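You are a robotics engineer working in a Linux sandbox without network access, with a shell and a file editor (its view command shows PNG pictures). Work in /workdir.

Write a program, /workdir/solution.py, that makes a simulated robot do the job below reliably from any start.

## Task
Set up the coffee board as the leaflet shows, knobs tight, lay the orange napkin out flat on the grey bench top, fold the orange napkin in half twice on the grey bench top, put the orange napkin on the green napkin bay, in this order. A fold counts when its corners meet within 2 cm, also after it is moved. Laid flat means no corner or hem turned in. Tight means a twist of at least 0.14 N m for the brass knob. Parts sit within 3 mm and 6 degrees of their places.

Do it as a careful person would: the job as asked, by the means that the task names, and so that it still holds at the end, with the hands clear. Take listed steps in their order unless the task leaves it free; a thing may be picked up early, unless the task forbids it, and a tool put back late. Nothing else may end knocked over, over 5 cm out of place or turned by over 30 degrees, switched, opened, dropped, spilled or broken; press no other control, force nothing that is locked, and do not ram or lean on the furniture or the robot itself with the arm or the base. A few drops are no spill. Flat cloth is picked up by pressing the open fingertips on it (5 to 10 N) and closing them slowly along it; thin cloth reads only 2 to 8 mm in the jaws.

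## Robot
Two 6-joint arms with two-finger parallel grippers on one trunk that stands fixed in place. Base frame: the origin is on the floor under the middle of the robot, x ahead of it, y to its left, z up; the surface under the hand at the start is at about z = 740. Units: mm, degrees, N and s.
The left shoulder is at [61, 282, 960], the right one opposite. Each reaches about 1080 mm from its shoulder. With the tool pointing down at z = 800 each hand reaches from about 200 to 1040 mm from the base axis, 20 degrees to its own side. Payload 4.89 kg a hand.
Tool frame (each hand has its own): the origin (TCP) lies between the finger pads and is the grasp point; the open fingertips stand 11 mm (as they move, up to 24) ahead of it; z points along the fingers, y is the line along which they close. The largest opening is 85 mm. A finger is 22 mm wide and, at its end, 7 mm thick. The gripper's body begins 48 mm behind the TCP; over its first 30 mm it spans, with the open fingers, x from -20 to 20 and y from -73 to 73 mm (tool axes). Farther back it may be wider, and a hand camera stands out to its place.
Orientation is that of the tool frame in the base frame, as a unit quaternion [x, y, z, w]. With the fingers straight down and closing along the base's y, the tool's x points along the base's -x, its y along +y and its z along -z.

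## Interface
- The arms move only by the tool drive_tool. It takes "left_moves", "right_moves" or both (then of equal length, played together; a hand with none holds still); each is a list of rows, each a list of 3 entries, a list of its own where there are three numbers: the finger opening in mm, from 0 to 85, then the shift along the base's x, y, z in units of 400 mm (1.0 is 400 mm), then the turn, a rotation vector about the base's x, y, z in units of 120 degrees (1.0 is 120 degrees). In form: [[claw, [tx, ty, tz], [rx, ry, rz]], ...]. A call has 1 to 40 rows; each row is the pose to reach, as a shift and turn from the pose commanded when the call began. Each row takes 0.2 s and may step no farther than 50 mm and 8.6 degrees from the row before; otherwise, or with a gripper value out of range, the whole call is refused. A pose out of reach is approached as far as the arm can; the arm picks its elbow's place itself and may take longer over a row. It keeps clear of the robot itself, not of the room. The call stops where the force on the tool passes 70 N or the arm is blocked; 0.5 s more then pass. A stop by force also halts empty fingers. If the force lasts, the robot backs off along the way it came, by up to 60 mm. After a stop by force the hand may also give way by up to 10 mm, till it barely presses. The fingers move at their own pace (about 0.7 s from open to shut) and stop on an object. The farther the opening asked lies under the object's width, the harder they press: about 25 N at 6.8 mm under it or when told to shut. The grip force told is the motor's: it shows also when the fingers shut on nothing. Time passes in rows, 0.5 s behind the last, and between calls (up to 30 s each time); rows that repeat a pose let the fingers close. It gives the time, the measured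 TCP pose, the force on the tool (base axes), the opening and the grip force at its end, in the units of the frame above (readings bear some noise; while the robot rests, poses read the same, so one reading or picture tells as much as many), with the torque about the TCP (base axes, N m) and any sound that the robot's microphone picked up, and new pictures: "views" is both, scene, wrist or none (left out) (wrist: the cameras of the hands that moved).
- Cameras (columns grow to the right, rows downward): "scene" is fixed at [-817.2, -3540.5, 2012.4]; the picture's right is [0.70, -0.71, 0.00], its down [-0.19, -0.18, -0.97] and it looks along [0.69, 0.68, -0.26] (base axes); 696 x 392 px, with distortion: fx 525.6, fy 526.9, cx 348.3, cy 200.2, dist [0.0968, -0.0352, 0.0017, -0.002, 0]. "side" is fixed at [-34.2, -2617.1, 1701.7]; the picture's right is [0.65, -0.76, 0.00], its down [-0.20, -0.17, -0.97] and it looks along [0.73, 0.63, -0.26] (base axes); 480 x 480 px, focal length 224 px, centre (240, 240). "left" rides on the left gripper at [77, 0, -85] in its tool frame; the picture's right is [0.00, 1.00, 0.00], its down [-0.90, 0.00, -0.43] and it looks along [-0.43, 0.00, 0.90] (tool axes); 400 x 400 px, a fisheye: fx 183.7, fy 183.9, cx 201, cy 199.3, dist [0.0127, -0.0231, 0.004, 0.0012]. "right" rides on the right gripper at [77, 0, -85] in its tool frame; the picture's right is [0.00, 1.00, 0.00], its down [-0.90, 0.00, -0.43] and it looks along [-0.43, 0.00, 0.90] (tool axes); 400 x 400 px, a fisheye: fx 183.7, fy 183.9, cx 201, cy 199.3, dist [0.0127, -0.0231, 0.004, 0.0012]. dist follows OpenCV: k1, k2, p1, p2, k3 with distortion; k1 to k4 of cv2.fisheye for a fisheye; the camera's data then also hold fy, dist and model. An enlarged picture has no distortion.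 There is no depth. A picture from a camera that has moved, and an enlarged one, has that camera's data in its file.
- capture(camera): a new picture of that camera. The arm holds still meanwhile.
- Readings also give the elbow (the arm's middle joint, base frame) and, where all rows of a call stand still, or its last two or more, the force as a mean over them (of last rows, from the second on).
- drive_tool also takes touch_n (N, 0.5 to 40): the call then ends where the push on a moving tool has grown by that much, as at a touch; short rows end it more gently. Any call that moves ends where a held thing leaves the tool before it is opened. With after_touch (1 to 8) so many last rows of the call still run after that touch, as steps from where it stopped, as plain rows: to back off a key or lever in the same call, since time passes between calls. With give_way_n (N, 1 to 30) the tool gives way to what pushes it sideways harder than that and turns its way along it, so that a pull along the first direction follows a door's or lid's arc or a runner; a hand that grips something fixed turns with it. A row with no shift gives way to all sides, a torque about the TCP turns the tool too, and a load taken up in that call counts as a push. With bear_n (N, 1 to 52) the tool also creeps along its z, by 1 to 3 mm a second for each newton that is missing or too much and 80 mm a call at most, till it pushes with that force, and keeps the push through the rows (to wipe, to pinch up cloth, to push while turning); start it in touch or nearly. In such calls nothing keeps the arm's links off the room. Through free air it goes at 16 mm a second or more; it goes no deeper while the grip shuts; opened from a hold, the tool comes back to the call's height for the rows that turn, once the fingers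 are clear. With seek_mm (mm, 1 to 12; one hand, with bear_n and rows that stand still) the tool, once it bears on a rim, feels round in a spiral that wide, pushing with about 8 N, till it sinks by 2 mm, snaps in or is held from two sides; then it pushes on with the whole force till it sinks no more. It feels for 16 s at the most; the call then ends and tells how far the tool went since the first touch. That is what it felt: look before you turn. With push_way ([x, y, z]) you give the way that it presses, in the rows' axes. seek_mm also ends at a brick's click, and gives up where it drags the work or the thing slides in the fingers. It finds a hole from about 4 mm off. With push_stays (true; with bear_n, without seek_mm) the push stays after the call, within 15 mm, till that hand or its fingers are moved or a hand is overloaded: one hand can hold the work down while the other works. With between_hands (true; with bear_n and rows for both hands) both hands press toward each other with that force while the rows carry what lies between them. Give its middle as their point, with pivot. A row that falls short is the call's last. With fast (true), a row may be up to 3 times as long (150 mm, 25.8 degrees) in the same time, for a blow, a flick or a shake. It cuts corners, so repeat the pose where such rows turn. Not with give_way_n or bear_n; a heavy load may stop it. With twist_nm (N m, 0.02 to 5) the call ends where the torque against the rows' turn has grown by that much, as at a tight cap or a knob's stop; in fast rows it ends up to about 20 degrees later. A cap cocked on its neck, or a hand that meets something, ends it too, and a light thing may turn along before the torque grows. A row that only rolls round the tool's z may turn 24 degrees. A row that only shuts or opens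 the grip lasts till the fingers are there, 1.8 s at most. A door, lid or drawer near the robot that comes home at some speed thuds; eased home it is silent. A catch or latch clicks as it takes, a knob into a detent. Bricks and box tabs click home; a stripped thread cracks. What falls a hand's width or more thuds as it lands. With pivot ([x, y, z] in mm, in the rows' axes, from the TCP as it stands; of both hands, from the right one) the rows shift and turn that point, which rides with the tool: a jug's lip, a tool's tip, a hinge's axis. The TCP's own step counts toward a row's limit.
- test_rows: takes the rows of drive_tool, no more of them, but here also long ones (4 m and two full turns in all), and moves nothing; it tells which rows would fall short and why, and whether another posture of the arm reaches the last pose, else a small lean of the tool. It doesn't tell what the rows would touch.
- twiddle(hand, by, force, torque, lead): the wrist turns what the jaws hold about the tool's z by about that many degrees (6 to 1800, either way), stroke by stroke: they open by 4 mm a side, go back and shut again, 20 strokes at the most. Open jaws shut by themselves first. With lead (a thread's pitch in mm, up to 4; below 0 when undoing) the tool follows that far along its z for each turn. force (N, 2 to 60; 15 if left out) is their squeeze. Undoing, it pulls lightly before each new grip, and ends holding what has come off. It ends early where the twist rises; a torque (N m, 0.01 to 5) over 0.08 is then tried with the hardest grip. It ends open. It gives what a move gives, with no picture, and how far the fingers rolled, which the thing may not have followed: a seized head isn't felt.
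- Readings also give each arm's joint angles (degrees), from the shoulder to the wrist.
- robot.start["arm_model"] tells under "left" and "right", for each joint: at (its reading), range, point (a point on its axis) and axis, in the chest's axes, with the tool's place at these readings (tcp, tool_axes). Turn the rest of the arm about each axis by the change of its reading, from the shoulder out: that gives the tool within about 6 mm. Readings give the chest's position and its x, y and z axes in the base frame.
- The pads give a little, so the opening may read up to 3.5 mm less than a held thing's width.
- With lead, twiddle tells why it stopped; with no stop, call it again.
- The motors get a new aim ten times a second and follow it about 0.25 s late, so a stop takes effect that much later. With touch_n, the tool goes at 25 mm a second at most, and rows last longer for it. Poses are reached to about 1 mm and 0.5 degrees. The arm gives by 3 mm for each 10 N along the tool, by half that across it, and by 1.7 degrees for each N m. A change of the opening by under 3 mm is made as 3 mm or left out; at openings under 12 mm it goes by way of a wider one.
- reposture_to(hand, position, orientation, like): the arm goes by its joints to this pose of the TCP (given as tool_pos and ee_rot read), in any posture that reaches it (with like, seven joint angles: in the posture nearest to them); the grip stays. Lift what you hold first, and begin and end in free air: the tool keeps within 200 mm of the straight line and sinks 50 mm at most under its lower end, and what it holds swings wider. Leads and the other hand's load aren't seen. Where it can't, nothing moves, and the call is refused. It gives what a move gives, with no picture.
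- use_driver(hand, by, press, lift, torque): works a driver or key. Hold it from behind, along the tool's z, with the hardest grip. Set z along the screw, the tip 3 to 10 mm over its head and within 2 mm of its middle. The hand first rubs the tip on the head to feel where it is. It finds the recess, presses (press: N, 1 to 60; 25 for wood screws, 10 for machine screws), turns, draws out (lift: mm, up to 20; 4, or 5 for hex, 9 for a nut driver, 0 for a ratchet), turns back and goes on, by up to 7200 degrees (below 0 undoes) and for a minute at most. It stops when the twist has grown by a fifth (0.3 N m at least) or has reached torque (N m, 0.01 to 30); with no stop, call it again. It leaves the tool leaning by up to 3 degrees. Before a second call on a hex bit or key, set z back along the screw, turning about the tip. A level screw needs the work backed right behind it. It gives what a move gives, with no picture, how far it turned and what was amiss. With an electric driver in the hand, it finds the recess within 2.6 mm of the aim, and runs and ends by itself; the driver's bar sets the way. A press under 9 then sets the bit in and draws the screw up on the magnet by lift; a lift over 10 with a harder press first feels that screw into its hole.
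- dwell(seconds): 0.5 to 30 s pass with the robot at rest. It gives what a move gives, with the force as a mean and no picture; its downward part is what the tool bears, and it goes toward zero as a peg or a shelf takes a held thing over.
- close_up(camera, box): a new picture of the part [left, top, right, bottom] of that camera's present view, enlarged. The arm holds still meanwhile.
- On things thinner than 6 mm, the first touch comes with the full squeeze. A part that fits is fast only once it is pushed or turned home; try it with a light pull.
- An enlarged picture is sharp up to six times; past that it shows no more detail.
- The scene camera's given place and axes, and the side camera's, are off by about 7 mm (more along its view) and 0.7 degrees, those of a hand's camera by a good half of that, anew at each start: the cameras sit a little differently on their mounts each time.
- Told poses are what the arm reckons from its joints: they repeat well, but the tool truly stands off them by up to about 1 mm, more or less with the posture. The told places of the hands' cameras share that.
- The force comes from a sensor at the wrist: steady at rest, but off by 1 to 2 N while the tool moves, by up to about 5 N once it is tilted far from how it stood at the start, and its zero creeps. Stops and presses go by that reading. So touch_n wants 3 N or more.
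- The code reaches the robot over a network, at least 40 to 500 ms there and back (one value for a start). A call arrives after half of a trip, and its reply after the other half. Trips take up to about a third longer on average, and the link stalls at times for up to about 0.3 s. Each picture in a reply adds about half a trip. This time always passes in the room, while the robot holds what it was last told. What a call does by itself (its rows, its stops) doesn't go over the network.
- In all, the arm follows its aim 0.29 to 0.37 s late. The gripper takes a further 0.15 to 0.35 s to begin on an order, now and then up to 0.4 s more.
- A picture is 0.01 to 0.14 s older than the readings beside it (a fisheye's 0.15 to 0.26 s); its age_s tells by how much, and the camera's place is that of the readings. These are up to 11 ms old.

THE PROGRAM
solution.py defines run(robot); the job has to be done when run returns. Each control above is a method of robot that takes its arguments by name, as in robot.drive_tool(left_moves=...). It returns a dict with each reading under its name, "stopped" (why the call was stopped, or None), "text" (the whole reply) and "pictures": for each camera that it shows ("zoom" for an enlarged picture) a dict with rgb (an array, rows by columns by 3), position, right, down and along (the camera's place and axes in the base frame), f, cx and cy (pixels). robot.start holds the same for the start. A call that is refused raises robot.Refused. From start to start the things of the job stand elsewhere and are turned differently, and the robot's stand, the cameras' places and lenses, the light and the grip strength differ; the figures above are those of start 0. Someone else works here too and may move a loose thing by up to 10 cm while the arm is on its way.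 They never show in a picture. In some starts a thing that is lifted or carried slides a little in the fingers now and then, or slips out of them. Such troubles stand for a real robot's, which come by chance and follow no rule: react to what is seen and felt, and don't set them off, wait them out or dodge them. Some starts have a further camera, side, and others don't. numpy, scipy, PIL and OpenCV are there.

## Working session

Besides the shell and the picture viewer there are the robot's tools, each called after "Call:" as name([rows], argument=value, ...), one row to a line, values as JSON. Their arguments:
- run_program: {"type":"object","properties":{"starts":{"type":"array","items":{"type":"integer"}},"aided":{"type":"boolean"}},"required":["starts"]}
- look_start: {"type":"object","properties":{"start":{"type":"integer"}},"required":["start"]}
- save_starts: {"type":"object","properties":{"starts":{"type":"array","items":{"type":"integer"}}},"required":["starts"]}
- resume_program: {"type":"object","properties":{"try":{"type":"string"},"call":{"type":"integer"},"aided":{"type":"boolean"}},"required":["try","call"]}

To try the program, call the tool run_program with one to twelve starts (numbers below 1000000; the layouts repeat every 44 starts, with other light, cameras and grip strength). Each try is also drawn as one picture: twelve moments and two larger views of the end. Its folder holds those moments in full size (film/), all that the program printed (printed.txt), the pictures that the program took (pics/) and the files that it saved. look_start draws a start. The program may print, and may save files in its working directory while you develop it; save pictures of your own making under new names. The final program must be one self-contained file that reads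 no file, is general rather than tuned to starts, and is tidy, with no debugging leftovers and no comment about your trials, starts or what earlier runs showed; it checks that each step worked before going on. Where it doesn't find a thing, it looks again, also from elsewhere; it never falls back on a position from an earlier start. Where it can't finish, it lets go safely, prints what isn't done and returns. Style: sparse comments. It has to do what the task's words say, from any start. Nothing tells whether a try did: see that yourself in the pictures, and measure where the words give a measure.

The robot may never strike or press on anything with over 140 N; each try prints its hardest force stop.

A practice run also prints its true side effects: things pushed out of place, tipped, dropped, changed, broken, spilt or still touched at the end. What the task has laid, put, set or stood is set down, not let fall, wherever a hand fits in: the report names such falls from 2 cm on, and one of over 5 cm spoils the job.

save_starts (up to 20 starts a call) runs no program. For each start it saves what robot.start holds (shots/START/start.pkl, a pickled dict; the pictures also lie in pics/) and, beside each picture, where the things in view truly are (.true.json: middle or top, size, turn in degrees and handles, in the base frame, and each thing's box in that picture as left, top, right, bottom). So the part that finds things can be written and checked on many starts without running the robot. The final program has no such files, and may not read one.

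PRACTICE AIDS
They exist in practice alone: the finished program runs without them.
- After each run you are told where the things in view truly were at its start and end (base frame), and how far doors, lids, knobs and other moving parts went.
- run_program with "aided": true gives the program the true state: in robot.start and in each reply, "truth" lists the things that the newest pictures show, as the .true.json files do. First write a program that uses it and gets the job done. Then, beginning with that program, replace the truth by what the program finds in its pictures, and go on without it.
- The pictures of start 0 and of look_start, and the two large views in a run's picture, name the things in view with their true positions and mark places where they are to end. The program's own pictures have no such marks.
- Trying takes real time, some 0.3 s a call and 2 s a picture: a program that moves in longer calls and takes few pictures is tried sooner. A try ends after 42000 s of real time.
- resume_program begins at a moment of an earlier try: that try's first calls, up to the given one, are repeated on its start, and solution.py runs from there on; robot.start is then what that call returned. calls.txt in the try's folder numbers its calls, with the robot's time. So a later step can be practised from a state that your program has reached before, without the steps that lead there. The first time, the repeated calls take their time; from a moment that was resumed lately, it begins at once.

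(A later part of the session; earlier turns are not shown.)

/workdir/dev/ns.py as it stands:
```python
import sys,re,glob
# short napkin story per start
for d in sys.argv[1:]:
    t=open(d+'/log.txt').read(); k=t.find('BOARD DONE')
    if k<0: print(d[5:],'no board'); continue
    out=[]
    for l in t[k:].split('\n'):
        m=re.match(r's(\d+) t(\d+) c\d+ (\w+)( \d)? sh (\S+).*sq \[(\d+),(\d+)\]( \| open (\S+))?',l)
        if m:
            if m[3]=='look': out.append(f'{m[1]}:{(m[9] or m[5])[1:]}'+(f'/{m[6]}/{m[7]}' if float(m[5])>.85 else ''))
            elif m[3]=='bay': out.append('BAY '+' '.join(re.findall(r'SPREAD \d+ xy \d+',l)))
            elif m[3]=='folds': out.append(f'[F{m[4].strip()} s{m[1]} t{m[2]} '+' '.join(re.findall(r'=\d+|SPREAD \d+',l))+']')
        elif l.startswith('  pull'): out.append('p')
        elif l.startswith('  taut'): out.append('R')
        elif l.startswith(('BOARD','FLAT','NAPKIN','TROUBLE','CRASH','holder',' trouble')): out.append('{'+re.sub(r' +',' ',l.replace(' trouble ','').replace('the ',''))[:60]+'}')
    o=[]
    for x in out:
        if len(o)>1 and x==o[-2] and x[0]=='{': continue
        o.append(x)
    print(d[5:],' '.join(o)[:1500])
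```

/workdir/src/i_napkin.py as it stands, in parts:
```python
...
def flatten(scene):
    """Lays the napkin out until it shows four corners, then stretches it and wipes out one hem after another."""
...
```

Call:
run_program(starts=[48,63,22,23,24,25,26,27,30,32,77,38], aided=true)

```text
start 48: the program ran to its end; ended at 1963 s after 809 calls; force stops 0; side effects: cof napkin is still touched; picture: runs/059_start48/film.png
truly, at the start (base frame, mm): coffee board middle [783.0, 249.0, 753.0], turned -91.0 degrees; stand bridge middle [996.0, -164.0, 745.0], turned -122.0 degrees; coffee dripper middle [587.0, 173.0, 771.0], turned -68.0 degrees; stand post middle [851.0, -133.0, 811.0], turned -101.0 degrees; stand post middle [840.0, -188.0, 811.0], turned -101.0 degrees; mesh filter middle [602.0, 284.0, 762.0], turned -82.0 degrees; enamel mug middle [586.0, 404.0, 770.0], turned -83.0 degrees; sugar pot middle [675.0, 515.0, 760.0], turned -28.0 degrees; milk pot middle [632.0, 5.0, 767.0], turned 163.0 degrees; small water glass middle [773.0, -1.0, 771.0], turned -2.0 degrees; sugar pot lid middle [594.0, 523.0, 752.0], turned 93.0 degrees; brass knob middle [895.0, -343.0, 748.0], turned -97.0 degrees; brass knob middle [787.0, -297.0, 748.0], turned -77.0 degrees; orange napkin middle [665.0, -187.0, 756.0], its own corners [[741.0, -88.0, 741.0], [744.0, -143.0, 743.0], [600.0, -270.0, 741.0], [623.0, -195.0, 741.0]], 32% lying open; grey bench top top [880.0, 50.0, 740.0], turned -90.0 degrees; green napkin bay top [784.0, 347.0, 748.0], turned -91.0 degrees
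truly, at the end (base frame, mm): coffee board middle [783.0, 249.0, 753.0], turned -91.0 degrees; stand bridge middle [831.0, 156.0, 863.0], turned -90.0 degrees; coffee dripper middle [830.0, 156.0, 887.0], turned -113.0 degrees; stand post middle [831.0, 213.0, 813.0], turned -92.0 degrees; stand post middle [830.0, 98.0, 813.0], turned -93.0 degrees; mesh filter middle [829.0, 156.0, 898.0], turned -21.0 degrees; enamel mug middle [820.0, 157.0, 778.0], turned -91.0 degrees; sugar pot middle [725.0, 219.0, 768.0], turned -45.0 degrees; milk pot middle [723.0, 153.0, 775.0], turned -138.0 degrees; small water glass middle [724.0, 92.0, 779.0], turned 31.0 degrees; sugar pot lid middle [725.0, 219.0, 793.0], turned 18.0 degrees; brass knob middle [830.0, 98.0, 876.0], turned -117.0 degrees; brass knob middle [831.0, 213.0, 876.0], turned -30.0 degrees; orange napkin middle [686.0, -121.0, 742.0], its own corners [[550.0, -257.0, 742.0], [826.0, -239.0, 741.0], [822.0, 12.0, 741.0], [547.0, 13.0, 741.0]], 96% lying open; grey bench top top [880.0, 50.0, 740.0], turned -90.0 degrees; green napkin bay top [784.0, 347.0, 748.0], turned -91.0 degrees

start 63: the program ran to its end; ended at 929 s after 345 calls; force stops 0; side effects: none; picture: runs/059_start63/film.png
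truly, at the start (base frame, mm): coffee board middle [693.0, 238.0, 753.0], turned -89.0 degrees; stand bridge middle [783.0, -132.0, 745.0], turned -90.0 degrees; coffee dripper middle [512.0, 146.0, 771.0], turned -13.0 degrees; stand post middle [900.0, -172.0, 811.0], turned -79.0 degrees; stand post middle [910.0, -227.0, 811.0], turned -79.0 degrees; mesh filter middle [518.0, 275.0, 762.0], turned -69.0 degrees; enamel mug middle [618.0, 486.0, 770.0], turned -93.0 degrees; sugar pot middle [484.0, 596.0, 760.0], turned -166.0 degrees; milk pot middle [577.0, -10.0, 767.0], turned -172.0 degrees; small water glass middle [482.0, -81.0, 771.0], turned 4.0 degrees; sugar pot lid middle [492.0, 377.0, 752.0], turned -64.0 degrees; brass knob middle [790.0, -397.0, 748.0], turned 159.0 degrees; brass knob middle [737.0, -352.0, 748.0], turned 141.0 degrees; orange napkin middle [607.0, -170.0, 755.0], its own corners [[696.0, -72.0, 743.0], [691.0, -127.0, 741.0], [513.0, -254.0, 741.0], [579.0, -130.0, 766.0]], 27% lying open; grey bench top top [780.0, 50.0, 740.0], turned -90.0 degrees; green napkin bay top [691.0, 336.0, 748.0], turned -89.0 degrees
truly, at the end (base frame, mm): coffee board middle [693.0, 239.0, 753.0], turned -89.0 degrees; stand bridge middle [742.0, 147.0, 863.0], turned 91.0 degrees; coffee dripper middle [743.0, 147.0, 887.0], turned -12.0 degrees; stand post middle [741.0, 205.0, 813.0], turned 0.0 degrees; stand post middle [744.0, 90.0, 813.0], turned -91.0 degrees; mesh filter middle [526.0, 311.0, 761.0], turned 105.0 degrees; enamel mug middle [732.0, 146.0, 778.0], turned -89.0 degrees; sugar pot middle [484.0, 596.0, 760.0], turned -166.0 degrees; milk pot middle [577.0, -10.0, 767.0], turned -172.0 degrees; small water glass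 middle [482.0, -81.0, 771.0], turned 4.0 degrees; sugar pot lid middle [492.0, 377.0, 752.0], turned -64.0 degrees; brass knob middle [741.0, 205.0, 876.0], turned -130.0 degrees; brass knob middle [744.0, 90.0, 876.0], turned -178.0 degrees; orange napkin middle [607.0, -170.0, 755.0], its own corners [[696.0, -72.0, 743.0], [691.0, -127.0, 741.0], [513.0, -254.0, 741.0], [579.0, -130.0, 766.0]], 27% lying open; grey bench top top [780.0, 50.0, 740.0], turned -90.0 degrees; green napkin bay top [690.0, 337.0, 748.0], turned -89.0 degrees
Not done: setting up the coffee board; laying the napkin flat, folding it and putting it on its bay (the filter is not to be found upright on the bench).

start 22: the program ran to its end; ended at 1338 s after 572 calls; force stops 0; side effects: none; picture: runs/059_start22/film.png
truly, at the start (base frame, mm): coffee board middle [723.0, 378.0, 753.0], turned -90.0 degrees; stand bridge middle [762.0, 43.0, 745.0], turned -81.0 degrees; coffee dripper middle [547.0, 310.0, 771.0], turned -30.0 degrees; stand post middle [832.0, -84.0, 811.0], turned -78.0 degrees; stand post middle [844.0, -139.0, 811.0], turned -78.0 degrees; mesh filter middle [517.0, 449.0, 762.0], turned -59.0 degrees; enamel mug middle [562.0, 569.0, 770.0], turned -81.0 degrees; sugar pot middle [638.0, 694.0, 760.0], turned 116.0 degrees; milk pot middle [480.0, 99.0, 767.0], turned -71.0 degrees; small water glass middle [560.0, 151.0, 771.0], turned -171.0 degrees; sugar pot lid middle [474.0, 597.0, 752.0], turned -77.0 degrees; brass knob middle [763.0, -190.0, 748.0], turned 135.0 degrees; brass knob middle [968.0, -264.0, 748.0], turned -151.0 degrees; orange napkin middle [594.0, -11.0, 754.0], its own corners [[664.0, 91.0, 741.0],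 [677.0, 42.0, 741.0], [514.0, -85.0, 741.0], [475.0, 2.0, 741.0]], 35% lying open; grey bench top top [780.0, 200.0, 740.0], turned -90.0 degrees; green napkin bay top [722.0, 476.0, 748.0], turned -90.0 degrees
truly, at the end (base frame, mm): coffee board middle [722.0, 378.0, 753.0], turned -90.0 degrees; stand bridge middle [771.0, 285.0, 863.0], turned -90.0 degrees; coffee dripper middle [771.0, 285.0, 887.0], turned -30.0 degrees; stand post middle [770.0, 343.0, 813.0], turned -2.0 degrees; stand post middle [770.0, 228.0, 813.0], turned -92.0 degrees; mesh filter middle [770.0, 285.0, 898.0], turned 0.0 degrees; enamel mug middle [760.0, 285.0, 778.0], turned -91.0 degrees; sugar pot middle [665.0, 346.0, 768.0], turned 71.0 degrees; milk pot middle [664.0, 281.0, 775.0], turned -41.0 degrees; small water glass middle [664.0, 219.0, 779.0], turned -95.0 degrees; sugar pot lid middle [665.0, 346.0, 793.0], turned 167.0 degrees; brass knob middle [770.0, 343.0, 876.0], turned -174.0 degrees; brass knob middle [770.0, 228.0, 876.0], turned -147.0 degrees; orange napkin middle [722.0, 476.0, 751.0], its own corners [[663.0, 542.0, 750.0], [661.0, 545.0, 749.0], [657.0, 540.0, 749.0], [663.0, 541.0, 751.0]], 27% lying open; grey bench top top [780.0, 200.0, 740.0], turned -90.0 degrees; green napkin bay top [722.0, 476.0, 748.0], turned -90.0 degrees

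start 23: the program ran to its end; ended at 1533 s after 608 calls; force stops 0; side effects: none; picture: runs/059_start23/film.png
truly, at the start (base frame, mm): coffee board middle [714.0, 397.0, 753.0], turned -88.0 degrees; stand bridge middle [776.0, 78.0, 745.0], turned 95.0 degrees; coffee dripper middle [516.0, 315.0, 771.0], turned -98.0 degrees; stand post middle [750.0, -65.0, 811.0], turned -69.0 degrees; stand post middle [770.0, -117.0, 811.0], turned -69.0 degrees; mesh filter middle [544.0, 422.0, 762.0], turned -96.0 degrees; enamel mug middle [536.0, 528.0, 770.0], turned -175.0 degrees; sugar pot middle [555.0, 756.0, 760.0], turned -44.0 degrees; milk pot middle [550.0, 164.0, 767.0], turned 42.0 degrees; small water glass middle [467.0, 207.0, 771.0], turned 161.0 degrees; sugar pot lid middle [693.0, 707.0, 752.0], turned -139.0 degrees; brass knob middle [702.0, -181.0, 748.0], turned 100.0 degrees; brass knob middle [507.0, 4.0, 748.0], turned 44.0 degrees; orange napkin middle [590.0, 12.0, 754.0], its own corners [[681.0, 116.0, 743.0], [679.0, 46.0, 741.0], [477.0, -45.0, 750.0], [578.0, 31.0, 783.0]], 31% lying open; grey bench top top [780.0, 200.0, 740.0], turned -90.0 degrees; green napkin bay top [711.0, 495.0, 748.0], turned -88.0 degrees
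truly, at the end (base frame, mm): coffee board middle [715.0, 397.0, 753.0], turned -88.0 degrees; stand bridge middle [766.0, 307.0, 863.0], turned 93.0 degrees; coffee dripper middle [766.0, 306.0, 887.0], turned -140.0 degrees; stand post middle [764.0, 364.0, 813.0], turned 2.0 degrees; stand post middle [768.0, 249.0, 813.0], turned -90.0 degrees; mesh filter middle [766.0, 306.0, 898.0], turned -94.0 degrees; enamel mug middle [756.0, 306.0, 778.0], turned -87.0 degrees; sugar pot middle [658.0, 364.0, 768.0], turned -87.0 degrees; milk pot middle [660.0, 299.0, 775.0], turned 134.0 degrees; small water glass middle [663.0, 237.0, 779.0], turned -137.0 degrees; sugar pot lid middle [658.0, 364.0, 793.0], turned 148.0 degrees; brass knob middle [764.0, 364.0, 876.0], turned 110.0 degrees; brass knob middle [768.0, 249.0, 876.0], turned 21.0 degrees; orange napkin middle [706.0, 500.0, 752.0], its own corners [[657.0, 568.0, 753.0], [642.0, 568.0, 749.0], [651.0, 566.0, 753.0], [651.0, 568.0, 753.0]], 26% lying open; grey bench top top [780.0, 200.0, 740.0], turned -90.0 degrees; green napkin bay top [711.0, 495.0, 748.0], turned -88.0 degrees

start 24: the program ran to its end; ended at 1417 s after 516 calls; force stops 0; side effects: none; picture: runs/059_start24/film.png
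truly, at the start (base frame, mm): coffee board middle [749.0, 267.0, 753.0], turned -90.0 degrees; stand bridge middle [810.0, -28.0, 745.0], turned -88.0 degrees; coffee dripper middle [590.0, 209.0, 771.0], turned -93.0 degrees; stand post middle [832.0, -187.0, 811.0], turned -90.0 degrees; stand post middle [831.0, -243.0, 811.0], turned -90.0 degrees; mesh filter middle [584.0, 341.0, 762.0], turned 161.0 degrees; enamel mug middle [587.0, 473.0, 770.0], turned -102.0 degrees; sugar pot middle [674.0, 584.0, 760.0], turned 85.0 degrees; milk pot middle [520.0, 126.0, 767.0], turned 22.0 degrees; small water glass middle [593.0, 71.0, 771.0], turned 14.0 degrees; sugar pot lid middle [527.0, 607.0, 752.0], turned 170.0 degrees; brass knob middle [848.0, -417.0, 748.0], turned -52.0 degrees; brass knob middle [671.0, -206.0, 748.0], turned -169.0 degrees; orange napkin middle [606.0, -141.0, 755.0], its own corners [[685.0, -40.0, 741.0], [691.0, -94.0, 741.0], [519.0, -211.0, 741.0], [487.0, -120.0, 741.0]], 34% lying open; grey bench top top [830.0, 100.0, 740.0], turned -90.0 degrees; green napkin bay top [749.0, 365.0, 748.0], turned -90.0 degrees
truly, at the end (base frame, mm): coffee board middle [748.0, 268.0, 753.0], turned -90.0 degrees; stand bridge middle [796.0, 174.0, 863.0], turned -90.0 degrees; coffee dripper middle [797.0, 175.0, 887.0], turned -124.0 degrees; stand post middle [796.0, 232.0, 813.0], turned -2.0 degrees; stand post middle [795.0, 117.0, 813.0], turned -93.0 degrees; mesh filter middle [796.0, 175.0, 898.0], turned -124.0 degrees; enamel mug middle [785.0, 175.0, 778.0], turned -90.0 degrees; sugar pot middle [690.0, 236.0, 768.0], turned 39.0 degrees; milk pot middle [689.0, 172.0, 775.0], turned 83.0 degrees; small water glass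 middle [689.0, 110.0, 779.0], turned 74.0 degrees; sugar pot lid middle [690.0, 236.0, 793.0], turned 96.0 degrees; brass knob middle [796.0, 232.0, 876.0], turned -108.0 degrees; brass knob middle [795.0, 118.0, 876.0], turned 155.0 degrees; orange napkin middle [745.0, 372.0, 751.0], its own corners [[692.0, 441.0, 755.0], [686.0, 441.0, 749.0], [693.0, 443.0, 750.0], [689.0, 443.0, 749.0]], 26% lying open; grey bench top top [830.0, 100.0, 740.0], turned -90.0 degrees; green napkin bay top [749.0, 366.0, 748.0], turned -90.0 degrees

start 25: the program ran to its end; ended at 1923 s after 706 calls; force stops 0; side effects: none; picture: runs/059_start25/film.png
truly, at the start (base frame, mm): coffee board middle [705.0, 390.0, 753.0], turned -90.0 degrees; stand bridge middle [731.0, -316.0, 745.0], turned -54.0 degrees; coffee dripper middle [495.0, 183.0, 771.0], turned -141.0 degrees; stand post middle [693.0, -42.0, 811.0], turned -116.0 degrees; stand post middle [669.0, -93.0, 811.0], turned -116.0 degrees; mesh filter middle [537.0, 492.0, 762.0], turned -106.0 degrees; enamel mug middle [643.0, 686.0, 770.0], turned 140.0 degrees; sugar pot middle [551.0, 736.0, 760.0], turned -76.0 degrees; milk pot middle [471.0, 51.0, 767.0], turned 143.0 degrees; small water glass middle [727.0, 105.0, 771.0], turned -21.0 degrees; sugar pot lid middle [507.0, 621.0, 752.0], turned -59.0 degrees; brass knob middle [980.0, -10.0, 748.0], turned -103.0 degrees; brass knob middle [598.0, -136.0, 748.0], turned -95.0 degrees; orange napkin middle [597.0, 5.0, 754.0], its own corners [[694.0, 94.0, 741.0], [690.0, 33.0, 746.0], [506.0, -65.0, 741.0], [510.0, 68.0, 741.0]], 38% lying open; grey bench top top [780.0, 200.0, 740.0], turned -90.0 degrees; green napkin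 bay top [705.0, 488.0, 748.0], turned -90.0 degrees
truly, at the end (base frame, mm): coffee board middle [705.0, 390.0, 753.0], turned -90.0 degrees; stand bridge middle [753.0, 298.0, 863.0], turned 90.0 degrees; coffee dripper middle [753.0, 298.0, 887.0], turned -141.0 degrees; stand post middle [753.0, 355.0, 813.0], turned 178.0 degrees; stand post middle [753.0, 239.0, 813.0], turned -92.0 degrees; mesh filter middle [753.0, 298.0, 898.0], turned -150.0 degrees; enamel mug middle [742.0, 298.0, 778.0], turned -90.0 degrees; sugar pot middle [646.0, 357.0, 768.0], turned -120.0 degrees; milk pot middle [646.0, 294.0, 775.0], turned -142.0 degrees; small water glass middle [647.0, 232.0, 779.0], turned 10.0 degrees; sugar pot lid middle [647.0, 357.0, 795.0], turned -134.0 degrees; brass knob middle [753.0, 355.0, 876.0], turned -143.0 degrees; brass knob middle [753.0, 239.0, 876.0], turned 169.0 degrees; orange napkin middle [702.0, 488.0, 753.0], its own corners [[647.0, 557.0, 754.0], [644.0, 550.0, 761.0], [638.0, 557.0, 749.0], [642.0, 554.0, 750.0]], 26% lying open; grey bench top top [780.0, 200.0, 740.0], turned -90.0 degrees; green napkin bay top [705.0, 488.0, 748.0], turned -90.0 degrees

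start 26: the program ran to its end; ended at 349 s after 183 calls; force stops 0; side effects: none; picture: runs/059_start26/film.png
truly, at the start (base frame, mm): coffee board middle [717.0, 333.0, 753.0], turned -92.0 degrees; stand bridge middle [765.0, 10.0, 745.0], turned -109.0 degrees; coffee dripper middle [542.0, 231.0, 771.0], turned 178.0 degrees; stand post middle [724.0, -137.0, 811.0], turned -91.0 degrees; stand post middle [724.0, -193.0, 811.0], turned -91.0 degrees; mesh filter middle [513.0, 358.0, 762.0], turned 104.0 degrees; enamel mug middle [487.0, 481.0, 770.0], turned -77.0 degrees; sugar pot middle [643.0, 611.0, 760.0], turned 114.0 degrees; milk pot middle [461.0, 62.0, 767.0], turned 94.0 degrees; small water glass middle [563.0, 100.0, 771.0], turned 107.0 degrees; sugar pot lid middle [465.0, 640.0, 752.0], turned 93.0 degrees; brass knob middle [567.0, -188.0, 748.0], turned -153.0 degrees; brass knob middle [943.0, -181.0, 748.0], turned 61.0 degrees; orange napkin middle [556.0, -26.0, 755.0], its own corners [[641.0, 70.0, 742.0], [638.0, -5.0, 741.0], [458.0, -118.0, 775.0], [521.0, -45.0, 754.0]], 30% lying open; grey bench top top [780.0, 150.0, 740.0], turned -90.0 degrees; green napkin bay top [721.0, 431.0, 748.0], turned -92.0 degrees
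truly, at the end (base frame, mm): coffee board middle [717.0, 334.0, 753.0], turned -92.0 degrees; stand bridge middle [765.0, 10.0, 745.0], turned -109.0 degrees; coffee dripper middle [542.0, 231.0, 771.0], turned 178.0 degrees; stand post middle [764.0, 297.0, 813.0], turned 178.0 degrees; stand post middle [759.0, 182.0, 813.0], turned -92.0 degrees; mesh filter middle [513.0, 358.0, 762.0], turned 104.0 degrees; enamel mug middle [596.0, 565.0, 763.0], turned 86.0 degrees; sugar pot middle [643.0, 611.0, 760.0], turned 114.0 degrees; milk pot middle [461.0, 62.0, 767.0], turned 94.0 degrees; small water glass middle [563.0, 100.0, 771.0], turned 107.0 degrees; sugar pot lid middle [465.0, 640.0, 752.0], turned 93.0 degrees; brass knob middle [567.0, -188.0, 748.0], turned -153.0 degrees; brass knob middle [943.0, -181.0, 748.0], turned 61.0 degrees; orange napkin middle [556.0, -26.0, 755.0], its own corners [[641.0, 70.0, 742.0], [638.0, -5.0, 741.0], [458.0, -118.0, 775.0], [521.0, -45.0, 754.0]], 30% lying open; grey bench top top [780.0, 150.0, 740.0], turned -90.0 degrees; green napkin bay top [721.0, 432.0, 748.0], turned -92.0 degrees
Not done: setting up the coffee board; laying the napkin flat, folding it and putting it on its bay (the mug is not to be found upright on the bench).

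start 27: the program ran to its end; ended at 1999 s after 764 calls; force stops 0; side effects: cof napkin is still touched; picture: runs/059_start27/film.png
truly, at the start (base frame, mm): coffee board middle [700.0, 322.0, 753.0], turned -92.0 degrees; stand bridge middle [735.0, 36.0, 745.0], turned -91.0 degrees; coffee dripper middle [530.0, 275.0, 771.0], turned 85.0 degrees; stand post middle [794.0, -129.0, 811.0], turned -107.0 degrees; stand post middle [778.0, -182.0, 811.0], turned -107.0 degrees; mesh filter middle [538.0, 372.0, 762.0], turned -94.0 degrees; enamel mug middle [522.0, 479.0, 770.0], turned -172.0 degrees; sugar pot middle [583.0, 611.0, 760.0], turned -131.0 degrees; milk pot middle [487.0, 122.0, 767.0], turned -98.0 degrees; small water glass middle [555.0, 145.0, 771.0], turned -90.0 degrees; sugar pot lid middle [437.0, 485.0, 752.0], turned 47.0 degrees; brass knob middle [717.0, -78.0, 748.0], turned 11.0 degrees; brass knob middle [614.0, -142.0, 748.0], turned 95.0 degrees; orange napkin middle [572.0, -43.0, 754.0], its own corners [[661.0, 52.0, 741.0], [661.0, -3.0, 746.0], [495.0, -97.0, 741.0], [487.0, -12.0, 741.0]], 35% lying open; grey bench top top [780.0, 150.0, 740.0], turned -90.0 degrees; green napkin bay top [704.0, 420.0, 748.0], turned -92.0 degrees
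truly, at the end (base frame, mm): coffee board middle [700.0, 321.0, 753.0], turned -92.0 degrees; stand bridge middle [745.0, 227.0, 863.0], turned -92.0 degrees; coffee dripper middle [744.0, 227.0, 887.0], turned 8.0 degrees; stand post middle [746.0, 284.0, 813.0], turned 178.0 degrees; stand post middle [742.0, 169.0, 813.0], turned -94.0 degrees; mesh filter middle [744.0, 225.0, 898.0], turned -81.0 degrees; enamel mug middle [733.0, 227.0, 778.0], turned -92.0 degrees; sugar pot middle [641.0, 292.0, 768.0], turned -179.0 degrees; milk pot middle [638.0, 227.0, 775.0], turned -69.0 degrees; small water glass middle [636.0, 165.0, 779.0], turned -31.0 degrees; sugar pot lid middle [641.0, 292.0, 793.0], turned -31.0 degrees; brass knob middle [746.0, 284.0, 876.0], turned -127.0 degrees; brass knob middle [742.0, 169.0, 876.0], turned 132.0 degrees; orange napkin middle [589.0, -97.0, 971.0], its own corners [[582.0, -4.0, 856.0], [566.0, -20.0, 1049.0], [539.0, -175.0, 1024.0], [571.0, -222.0, 865.0]], 20% lying open; grey bench top top [780.0, 150.0, 740.0], turned -90.0 degrees; green napkin bay top [704.0, 419.0, 748.0], turned -92.0 degrees

start 30: the program ran to its end; ended at 1334 s after 514 calls; force stops 0; side effects: none; picture: runs/059_start30/film.png
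truly, at the start (base frame, mm): coffee board middle [692.0, 470.0, 753.0], turned -87.0 degrees; stand bridge middle [747.0, 130.0, 745.0], turned 111.0 degrees; coffee dripper middle [475.0, 383.0, 771.0], turned -90.0 degrees; stand post middle [875.0, -25.0, 811.0], turned -108.0 degrees; stand post middle [858.0, -78.0, 811.0], turned -108.0 degrees; mesh filter middle [503.0, 486.0, 762.0], turned -86.0 degrees; enamel mug middle [507.0, 576.0, 770.0], turned -89.0 degrees; sugar pot middle [556.0, 749.0, 760.0], turned -111.0 degrees; milk pot middle [581.0, 216.0, 767.0], turned 28.0 degrees; small water glass middle [474.0, 105.0, 771.0], turned -116.0 degrees; sugar pot lid middle [643.0, 743.0, 752.0], turned -33.0 degrees; brass knob middle [778.0, -36.0, 748.0], turned 96.0 degrees; brass knob middle [717.0, -68.0, 748.0], turned -49.0 degrees; orange napkin middle [590.0, 62.0, 754.0], its own corners [[681.0, 166.0, 743.0], [679.0, 96.0, 741.0], [477.0, 5.0, 750.0], [578.0, 81.0, 783.0]], 31% lying open; grey bench top top [780.0, 250.0, 740.0], turned -90.0 degrees; green napkin bay top [687.0, 567.0, 748.0], turned -87.0 degrees
truly, at the end (base frame, mm): coffee board middle [692.0, 469.0, 753.0], turned -87.0 degrees; stand bridge middle [745.0, 380.0, 863.0], turned 94.0 degrees; coffee dripper middle [746.0, 380.0, 887.0], turned -132.0 degrees; stand post middle [742.0, 437.0, 813.0], turned -88.0 degrees; stand post middle [748.0, 322.0, 813.0], turned -89.0 degrees; mesh filter middle [746.0, 379.0, 898.0], turned -158.0 degrees; enamel mug middle [735.0, 379.0, 778.0], turned -86.0 degrees; sugar pot middle [635.0, 435.0, 768.0], turned -152.0 degrees; milk pot middle [639.0, 370.0, 775.0], turned 136.0 degrees; small water glass middle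 [643.0, 308.0, 779.0], turned -38.0 degrees; sugar pot lid middle [635.0, 434.0, 793.0], turned -100.0 degrees; brass knob middle [748.0, 322.0, 876.0], turned 132.0 degrees; brass knob middle [742.0, 437.0, 876.0], turned -58.0 degrees; orange napkin middle [673.0, 577.0, 751.0], its own corners [[614.0, 638.0, 752.0], [607.0, 640.0, 754.0], [615.0, 641.0, 751.0], [612.0, 637.0, 751.0]], 27% lying open; grey bench top top [780.0, 250.0, 740.0], turned -90.0 degrees; green napkin bay top [687.0, 567.0, 748.0], turned -87.0 degrees

start 32: the program ran to its end; ended at 705 s after 303 calls; force stops 0; side effects: none; picture: runs/059_start32/film.png
truly, at the start (base frame, mm): coffee board middle [717.0, 242.0, 753.0], turned -91.0 degrees; stand bridge middle [771.0, -56.0, 745.0], turned -120.0 degrees; coffee dripper middle [543.0, 180.0, 771.0], turned -87.0 degrees; stand post middle [712.0, -216.0, 811.0], turned -61.0 degrees; stand post middle [740.0, -265.0, 811.0], turned -61.0 degrees; mesh filter middle [519.0, 284.0, 762.0], turned -95.0 degrees; enamel mug middle [537.0, 395.0, 770.0], turned -96.0 degrees; sugar pot middle [601.0, 518.0, 760.0], turned 65.0 degrees; milk pot middle [569.0, 74.0, 767.0], turned 124.0 degrees; small water glass middle [457.0, 193.0, 771.0], turned 8.0 degrees; sugar pot lid middle [515.0, 517.0, 752.0], turned -105.0 degrees; brass knob middle [655.0, -375.0, 748.0], turned 48.0 degrees; brass knob middle [907.0, -191.0, 748.0], turned -153.0 degrees; orange napkin middle [545.0, -96.0, 754.0], its own corners [[610.0, 13.0, 741.0], [625.0, -52.0, 741.0], [458.0, -182.0, 774.0], [515.0, -114.0, 751.0]], 30% lying open; grey bench top top [780.0, 50.0, 740.0], turned -90.0 degrees; green napkin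 bay top [718.0, 340.0, 748.0], turned -91.0 degrees
truly, at the end (base frame, mm): coffee board middle [717.0, 242.0, 753.0], turned -91.0 degrees; stand bridge middle [765.0, 149.0, 863.0], turned -91.0 degrees; coffee dripper middle [543.0, 180.0, 771.0], turned -87.0 degrees; stand post middle [765.0, 207.0, 813.0], turned -3.0 degrees; stand post middle [764.0, 92.0, 813.0], turned -91.0 degrees; mesh filter middle [519.0, 284.0, 762.0], turned -95.0 degrees; enamel mug middle [754.0, 149.0, 778.0], turned -88.0 degrees; sugar pot middle [601.0, 518.0, 760.0], turned 65.0 degrees; milk pot middle [569.0, 74.0, 767.0], turned 124.0 degrees; small water glass middle [457.0, 193.0, 771.0], turned 8.0 degrees; sugar pot lid middle [515.0, 517.0, 752.0], turned -105.0 degrees; brass knob middle [612.0, -305.0, 751.0], turned 115.0 degrees; brass knob middle [765.0, 207.0, 876.0], turned 132.0 degrees; orange napkin middle [545.0, -96.0, 754.0], its own corners [[610.0, 13.0, 741.0], [625.0, -52.0, 741.0], [458.0, -182.0, 774.0], [515.0, -114.0, 751.0]], 30% lying open; grey bench top top [780.0, 50.0, 740.0], turned -90.0 degrees; green napkin bay top [718.0, 340.0, 748.0], turned -91.0 degrees
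Not done: setting up the coffee board; laying the napkin flat, folding it and putting it on its bay (the knob could not be put in its place).

start 77: the program ran to its end; ended at 1511 s after 615 calls; force stops 0; side effects: none; picture: runs/059_start77/film.png
truly, at the start (base frame, mm): coffee board middle [717.0, 220.0, 753.0], turned -92.0 degrees; stand bridge middle [760.0, -75.0, 745.0], turned -104.0 degrees; coffee dripper middle [544.0, 167.0, 771.0], turned -166.0 degrees; stand post middle [882.0, -116.0, 811.0], turned -68.0 degrees; stand post middle [903.0, -168.0, 811.0], turned -68.0 degrees; mesh filter middle [487.0, 283.0, 762.0], turned -79.0 degrees; enamel mug middle [516.0, 402.0, 770.0], turned -154.0 degrees; sugar pot middle [616.0, 470.0, 760.0], turned -46.0 degrees; milk pot middle [456.0, 127.0, 767.0], turned -27.0 degrees; small water glass middle [509.0, 24.0, 771.0], turned 23.0 degrees; sugar pot lid middle [509.0, 597.0, 752.0], turned 20.0 degrees; brass knob middle [870.0, -314.0, 748.0], turned -109.0 degrees; brass knob middle [663.0, -319.0, 748.0], turned 105.0 degrees; orange napkin middle [619.0, -87.0, 757.0], its own corners [[711.0, -1.0, 744.0], [705.0, -42.0, 741.0], [513.0, -157.0, 743.0], [602.0, -47.0, 780.0]], 27% lying open; grey bench top top [780.0, 50.0, 740.0], turned -90.0 degrees; green napkin bay top [720.0, 318.0, 748.0], turned -92.0 degrees
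truly, at the end (base frame, mm): coffee board middle [717.0, 221.0, 753.0], turned -92.0 degrees; stand bridge middle [762.0, 126.0, 863.0], turned -91.0 degrees; coffee dripper middle [762.0, 127.0, 887.0], turned -168.0 degrees; stand post middle [764.0, 184.0, 813.0], turned -4.0 degrees; stand post middle [760.0, 70.0, 813.0], turned -94.0 degrees; mesh filter middle [763.0, 127.0, 898.0], turned -21.0 degrees; enamel mug middle [751.0, 128.0, 778.0], turned -92.0 degrees; sugar pot middle [658.0, 191.0, 768.0], turned -18.0 degrees; milk pot middle [655.0, 126.0, 775.0], turned 32.0 degrees; small water glass middle [654.0, 64.0, 779.0], turned 81.0 degrees; sugar pot lid middle [658.0, 191.0, 793.0], turned -57.0 degrees; brass knob middle [760.0, 70.0, 876.0], turned -94.0 degrees; brass knob middle [764.0, 184.0, 876.0], turned 66.0 degrees; orange napkin middle [723.0, 322.0, 753.0], its own corners [[668.0, 395.0, 749.0], [668.0, 392.0, 750.0], [667.0, 390.0, 750.0], [658.0, 383.0, 753.0]], 25% lying open; grey bench top top [780.0, 50.0, 740.0], turned -90.0 degrees; green napkin bay top [720.0, 319.0, 748.0], turned -92.0 degrees

start 38: the program ran to its end; ended at 1348 s after 551 calls; force stops 0; side effects: none; picture: runs/059_start38/film.png
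truly, at the start (base frame, mm): coffee board middle [696.0, 296.0, 753.0], turned -91.0 degrees; stand bridge middle [589.0, -301.0, 745.0], turned 12.0 degrees; coffee dripper middle [605.0, 31.0, 771.0], turned 4.0 degrees; stand post middle [801.0, -231.0, 811.0], turned -126.0 degrees; stand post middle [769.0, -277.0, 811.0], turned -126.0 degrees; mesh filter middle [524.0, 272.0, 762.0], turned -80.0 degrees; enamel mug middle [467.0, 404.0, 770.0], turned -81.0 degrees; sugar pot middle [621.0, 539.0, 760.0], turned -92.0 degrees; milk pot middle [482.0, 126.0, 767.0], turned 178.0 degrees; small water glass middle [498.0, 25.0, 771.0], turned -172.0 degrees; sugar pot lid middle [496.0, 570.0, 752.0], turned 82.0 degrees; brass knob middle [894.0, -412.0, 748.0], turned 56.0 degrees; brass knob middle [651.0, -406.0, 748.0], turned 50.0 degrees; orange napkin middle [590.0, -138.0, 754.0], its own corners [[681.0, -34.0, 743.0], [679.0, -104.0, 741.0], [477.0, -195.0, 750.0], [578.0, -119.0, 783.0]], 31% lying open; grey bench top top [780.0, 50.0, 740.0], turned -90.0 degrees; green napkin bay top [697.0, 394.0, 748.0], turned -91.0 degrees
truly, at the end (base frame, mm): coffee board middle [697.0, 296.0, 753.0], turned -91.0 degrees; stand bridge middle [743.0, 203.0, 863.0], turned 89.0 degrees; coffee dripper middle [744.0, 203.0, 887.0], turned 3.0 degrees; stand post middle [744.0, 260.0, 813.0], turned 88.0 degrees; stand post middle [743.0, 145.0, 813.0], turned -93.0 degrees; mesh filter middle [743.0, 203.0, 898.0], turned -80.0 degrees; enamel mug middle [733.0, 203.0, 778.0], turned -91.0 degrees; sugar pot middle [638.0, 265.0, 768.0], turned -49.0 degrees; milk pot middle [637.0, 200.0, 775.0], turned -92.0 degrees; small water glass middle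 [637.0, 137.0, 779.0], turned -113.0 degrees; sugar pot lid middle [638.0, 265.0, 793.0], turned 7.0 degrees; brass knob middle [744.0, 260.0, 876.0], turned 25.0 degrees; brass knob middle [743.0, 145.0, 876.0], turned 57.0 degrees; orange napkin middle [697.0, 393.0, 751.0], its own corners [[640.0, 461.0, 752.0], [638.0, 462.0, 750.0], [634.0, 459.0, 749.0], [645.0, 462.0, 755.0]], 26% lying open; grey bench top top [780.0, 50.0, 740.0], turned -90.0 degrees; green napkin bay top [698.0, 394.0, 748.0], turned -91.0 degrees
```

```bash
cd /workdir
for s in 63 26 32; do echo "== $s"; grep -n -B5 -m2 " trouble" runs/059_start$s/log.txt | grep -v "   check" | sed 's/; the commanded pose is now the measured one//' | cut -c1-400; n=$(grep -n -m1 "left the tool" runs/059_start$s/trace.txt | cut -d: -f1); [ -n "$n" ] && sed -n "$((n-2)),$((n+1))p" runs/059_start$s/trace.txt | cut -c1-170; done; grep -c "left the tool" runs/059*/log.txt
```

```text
== 63
== 26
46-route mug left [-42.39   0.  ] [-57.35   0.  ]  [761.69 238.97 748.  ]
47-   handle 286.0 0.2 0.03
49- seen mug [498.39 482.88 740.  ] moved [-0.17  0.6   0.  ] [err [1.2, -0.5, 0.0] yaw 0.4 truetilt 0]
50- gripped mug 57.5 [0.21 0.52 0.33] [-0.5  0.2  0.1] 21.2
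51: trouble a move was stopped: stopped in row 5 (left hand): the held thing left the tool 50.5 [532.4 451.9 954.5] [{'name': 'enamel mug', 'centre': [595.0, 519.0, 777.0], 'size': [58.0, 79.0, 60.0], 'yaw': -92.0, 'tilt': 90, 'foot_top_z': [728.0, 825.0]}]
118 t=226.6 rt=245 drive_tool {} left [498.6, 483.4, 798.0] w=57.5 F=[-0.5, 0.2, 0.1]  ['head pan, tilt: [9.9, 48.3]']
119 t=228.1 rt=247 drive_tool {} left [497.9, 482.9, 825.7] w=57.5 F=[-0.7, 0.0, -1.7]  ['head pan, tilt: [9.9, 48.3]']
120 t=229.8 rt=250 drive_tool {} left [532.4, 451.9, 954.5] w=50.5 F=[-0.7, 0.3, -0.6] STOP:stopped in row 5 (left hand): the held thing left the tool; the commanded pose
121 t=231.8 rt=252 drive_tool {} left [532.5, 451.7, 954.4] w=72.4 F=[-0.8, 0.3, -0.4]  ['head pan, tilt: [9.9, 48.3]']
== 32
70- after mug [0.08 0.09 0.  ] 2.1 [err [0.7, -0.3, 0.0] yaw -2.7 truetilt 0]
71-route bridge left [59.53  0.  ] [89.34  0.  ]  [765.08 148.32 858.  ]
73- seen bridge [771.62 -56.16 740.  ] moved [-0.58  0.32  0.  ] [err [0.6, -0.2, 0.0] yaw -0.4 truetilt 0]
74- gripped bridge 68.0 [ 0.38  0.66 -0.05] [-1.2 -0.3  1.1] 38.2
75: trouble a move was stopped: stopped in row 1 (left hand): the held thing left the tool 60.0 [771.3 -55.5 795.9] [{'name': 'stand bridge', 'centre': [773.0, -57.0, 745.0], 'size': [140.0, 68.0, 10.0], 'yaw': -120.0, 'tilt': 0, 'foot_top_z': [740.0, 750.0]}]
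--
112- after knob [-0.43 -0.37  0.  ] 0.0 [err [0.8, -0.3, 0.0] yaw -42.6 truetilt 0]
113-route knob right [0. 0.] [-0.66  0.  ]  [764.42  90.83 874.4 ]
115- seen knob [ 654.37 -375.1   740.  ] moved [ 0.28 -0.46  0.  ] [err [-0.6, -0.1, 0.0] yaw -48.0 truetilt 0]
116- gripped knob 22.1 [0.03 0.   0.24] [-1.2 -0.5 -0.1] 38.8
117: trouble a move was stopped: stopped in row 4 (right hand): the held thing left the tool 11.2 [ 662.9 -338.4  924.6] [{'name': 'brass knob', 'centre': [613.0, -313.0, 751.0], 'size': [22.0, 22.0, 17.0], 'yaw': 120.0, 'tilt': 88, 'foot_top_z': [737.0, 765.0]}, {'name': 'brass knob', 'centre': [765.0, 207.0, 876.0], 'size': [22.0, 22.0, 17.0], 'yaw': 132.0, 'tilt': 0, 'foot_top_z': [868.0, 885.0
170 t=303.1 rt=351 drive_tool {} left [772.0, -55.5, 758.5] w=68.0 F=[-1.2, -0.3, 1.1]  ['head pan, tilt: [3.0, 47.2]']
171 t=304.5 rt=353 drive_tool {} left [771.8, -55.6, 786.9] w=68.0 F=[-0.5, -0.9, 0.1]  ['head pan, tilt: [3.0, 47.2]']
172 t=305.3 rt=354 drive_tool {} left [771.3, -55.5, 795.9] w=60.0 F=[-0.6, -0.6, -0.7] STOP:stopped in row 1 (left hand): the held thing left the tool; the commanded pos
173 t=307.0 rt=355 drive_tool {} left [771.3, -55.4, 795.8] w=81.9 F=[-0.7, -0.2, -0.8]  ['head pan, tilt: [3.0, 47.2]']
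runs/059_start22/log.txt:1
runs/059_start23/log.txt:0
runs/059_start24/log.txt:0
runs/059_start25/log.txt:0
runs/059_start26/log.txt:1
runs/059_start27/log.txt:0
runs/059_start30/log.txt:1
runs/059_start32/log.txt:2
runs/059_start38/log.txt:0
runs/059_start48/log.txt:0
runs/059_start63/log.txt:0
runs/059_start77/log.txt:0
```

```bash
cd /workdir && python3 dev/ns.py runs/059_start{48,27,25,22,23,24,30,77,38}; grep -h -E "^   (free|pressed) .*SPREAD" runs/059*/log.txt | grep -B1 pressed | grep -v "^--" | cut -c1-130
```

```text
059_start48 {BOARD DONE 861.8 c341} {holder at [ 916.55 -360.72 740. ] 78.87 for [ 916.21 -360.91} 1:.32 R 3:.61 R 5:.96/260/110 p 6:.0/268/106 {FLAT 972.0} [F0 s7 t974 ] [F1 s10 t1053 =3 =4] [F2 s13 t1131 SPREAD 25] 14:.28 R 16:.39 R 18:.52 20:.52 R 22:.45 R 24:.45 R 26:.89/239/100 p 27:.93/245/100 28:.93/245/100 p 29:.93/246/97 30:.94/242/100 p 31:.91/242/98 32:.94/245/99 p 33:.95/246/97 34:.96/248/94 p 35:.95/245/99 36:.96/247/97 p 37:.95/247/100 38:.94/243/99 R 40:.85/223/122 p 41:.92/233/97 42:.96/244/100 p 43:.93/243/99 44:.95/244/97 p 45:.95/245/98 46:.97/247/102 p 47:.95/242/96 48:.96/248/97 p 49:.96/246/97 50:.95/243/97 p 51:.93/244/98 52:.97/245/97 R 54:.87/246/100 p 55:.95/248/99 {CRASH capped}
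059_start27 {BOARD DONE 896.0 c330} {holder at [ 818.7 -357.19 740. ] 73.39 for [ 819.24 -357.04 } 1:.35 R 3:.68 R 5:.91/225/161 R 7:.91/218/152 R 9:.95/222/147 p 10:.96/232/147 11:.96/243/150 12:.95/240/150 R 14:.95/223/149 p 15:.94/241/134 16:.98/246/136 17:.98/255/150 p 18:.97/256/145 19:.97/259/145 p 20:.93/238/130 21:.96/260/111 p 22:.98/262/109 23:.98/263/106 {FLAT 1351.8} [F0 s24 t1354 ] [F1 s27 t1432 =19 =4] [F2 s30 t1509 SPREAD 16] BAY SPREAD 19 xy 18 33:.2 35:.22 37:.28 R 39:.47 R 41:.48 R 43:.51 45:.5 R 47:.47 R 49:.48 R 51:.68 R 53:.81 R 55:.82 {CRASH capped}
059_start25 {BOARD DONE 1140.8 c413} {holder at [ 824.37 -268.3 740. ] 64.33 for [ 824.44 -268.1 7} 1:.38 R 3:.45 R 5:.75 R 7:.84 {napkin slipped out of fingers} 9:.42 R 11:.7 R 13:.92/219/142 p 14:.89/221/116 15:.96/255/117 p 16:.96/257/118 17:.96/257/109 p 18:.96/260/113 19:.99/263/112 p 20:.99/265/102 {FLAT 1620.7} [F0 s21 t1624 ] [F1 s24 t1708 =11 =5] [F2 s27 t1792 SPREAD 13] BAY SPREAD 16 xy 10 BAY SPREAD 15 xy 9 {NAPKIN DONE 1886.4} {holder at [680.65 -67.92 740. ] 63.63 for [681.11 -67.54 740}
059_start22 {BOARD DONE 999.5 c433} 1:.35 R 3:.49 R 5:.89/215/102 p 6:.97/260/103 {FLAT 1104.8} [F0 s7 t1106 ] [F1 s10 t1178 =1 =7] [F2 s13 t1251 SPREAD 5] BAY SPREAD 7 xy 6 BAY SPREAD 6 xy 6 {NAPKIN DONE 1334.3}
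059_start23 {BOARD DONE 883.5 c334} {holder at [ 822.62 -291.58 740. ] 111.78 for [ 822.58 -291.5} 1:.31 3:.36 {napkin slipped out of fingers} 5:.51 7:.49 R 9:.94/236/105 p 10:.95/237/105 11:.95/238/109 12:.98/256/106 p 13:.98/258/109 14:.98/260/108 p 15:.98/262/108 p 16:.99/260/109 17:.99/262/111 {FLAT 1258.7} [F0 s18 t1261 ] [F1 s21 t1335 =2 =14] [F2 s24 t1411 SPREAD 12] BAY SPREAD 16 xy 15 BAY SPREAD 16 xy 15 {NAPKIN DONE 1500.8} {holder at [759.83 -90.51 740. ] 111.41 for [759.69 -91.17 74}
059_start24 {BOARD DONE 943.6 c334} {holder at [ 856.59 -415.64 740. ] 89.75 for [ 856.12 -415.29} 1:.34 R 3:.47 R 5:.92/248/120 p 6:.96/254/118 7:.97/259/105 p 8:.97/259/105 {FLAT 1114.5} [F0 s9 t1117 ] [F1 s12 t1201 =10 =3] [F2 s15 t1283 SPREAD 22] BAY SPREAD 11 xy 7 BAY SPREAD 8 xy 7 {NAPKIN DONE 1381.9} {holder at [ 831.69 -215.2 740. ] 89.49 for [ 831.53 -215.3 7}
059_start30 {BOARD DONE 891.2 c337} 1:.31 {a move was stopped: stopped in row 7 (right hand): held thin} 3:.35 R 5:.74 R 7:.93/231/133 p 8:.95/237/129 9:.97/257/106 p 10:.97/261/102 {FLAT 1082.3} [F0 s11 t1084 ] [F1 s14 t1161 =1 =9] [F2 s17 t1237 SPREAD 4] BAY SPREAD 12 xy 11 BAY SPREAD 9 xy 8 {NAPKIN DONE 1330.8}
059_start77 {BOARD DONE 1013.3 c418} 1:.27 R 3:.35 R 5:.78 R 7:.87/204/136 p 8:.83 9:.89/229/108 10:.9/228/108 p 11:.86/233/108 12:.95/256/111 p 13:.98/262/100 {FLAT 1266.0} [F0 s14 t1268 ] [F1 s17 t1343 =13 =5] [F2 s20 t1419 SPREAD 19] BAY SPREAD 17 xy 17 BAY SPREAD 16 xy 16 {NAPKIN DONE 1506.5}
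059_start38 {BOARD DONE 879.0 c350} {holder at [ 829.64 -454.17 740. ] 54.78 for [ 830.27 -454.22} 1:.31 3:.34 {napkin slipped out of fingers} 5:.36 R 7:.58 R 9:.9/245/109 p 10:.96/255/100 11:.99/259/102 {FLAT 1083.5} [F0 s12 t1085 ] [F1 s15 t1158 =12 =5] [F2 s18 t1233 SPREAD 9] BAY SPREAD 13 xy 11 BAY SPREAD 13 xy 11 {NAPKIN DONE 1318.2} {holder at [ 783.96 -254. 740. ] 55.17 for [ 784.65 -253.56 7}
   free c563 [] SPREAD 7 xy 6 [[2,0,11],[0,2,9],[-4,-2,9],[2,0,12]][661,542] top 23
   pressed c569 [] SPREAD 6 xy 6 [[2,0,10],[0,3,9],[-4,-2,9],[2,-1,11]][661,542] top 23
   free c583 [] SPREAD 16 xy 15 [[7,0,13],[-8,0,9],[1,-2,14],[1,0,13]][650,568] top 34
   pressed c589 [] SPREAD 16 xy 15 [[7,0,13],[-8,0,9],[1,-2,13],[1,0,13]][650,568] top 34
   free c491 [] SPREAD 11 xy 7 [[2,1,18],[-4,-2,9],[2,1,10],[-2,1,9]][692,440] top 24
   pressed c497 [] SPREAD 8 xy 7 [[2,-1,15],[-4,-1,9],[3,1,10],[-1,1,9]][690,442] top 22
   free c681 [] SPREAD 16 xy 10 [[4,3,14],[1,-5,21],[-5,3,9],[-1,0,10]][643,554] top 28
   pressed c687 [] SPREAD 15 xy 9 [[4,2,14],[1,-4,21],[-5,2,9],[-1,0,10]][643,554] top 28
   free c505 [] SPREAD 12 xy 11 [[3,0,21],[-7,0,15],[4,0,20],[1,0,20]][615,638] top 29
   pressed c511 [] SPREAD 9 xy 8 [[2,-1,12],[-5,1,14],[3,2,11],[0,-2,11]][612,639] top 23
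   free c526 [] SPREAD 13 xy 11 [[0,0,13],[0,1,12],[-6,-2,10],[6,1,17]][640,461] top 23
   pressed c532 [] SPREAD 13 xy 11 [[1,0,12],[-1,1,10],[-5,-2,9],[6,1,15]][639,461] top 23
   free c606 [] SPREAD 17 xy 17 [[3,6,9],[3,2,10],[2,0,10],[-8,-7,12]][667,390] top 32
   pressed c612 [] SPREAD 16 xy 16 [[3,5,9],[3,2,10],[2,0,10],[-7,-7,13]][665,390] top 32
```

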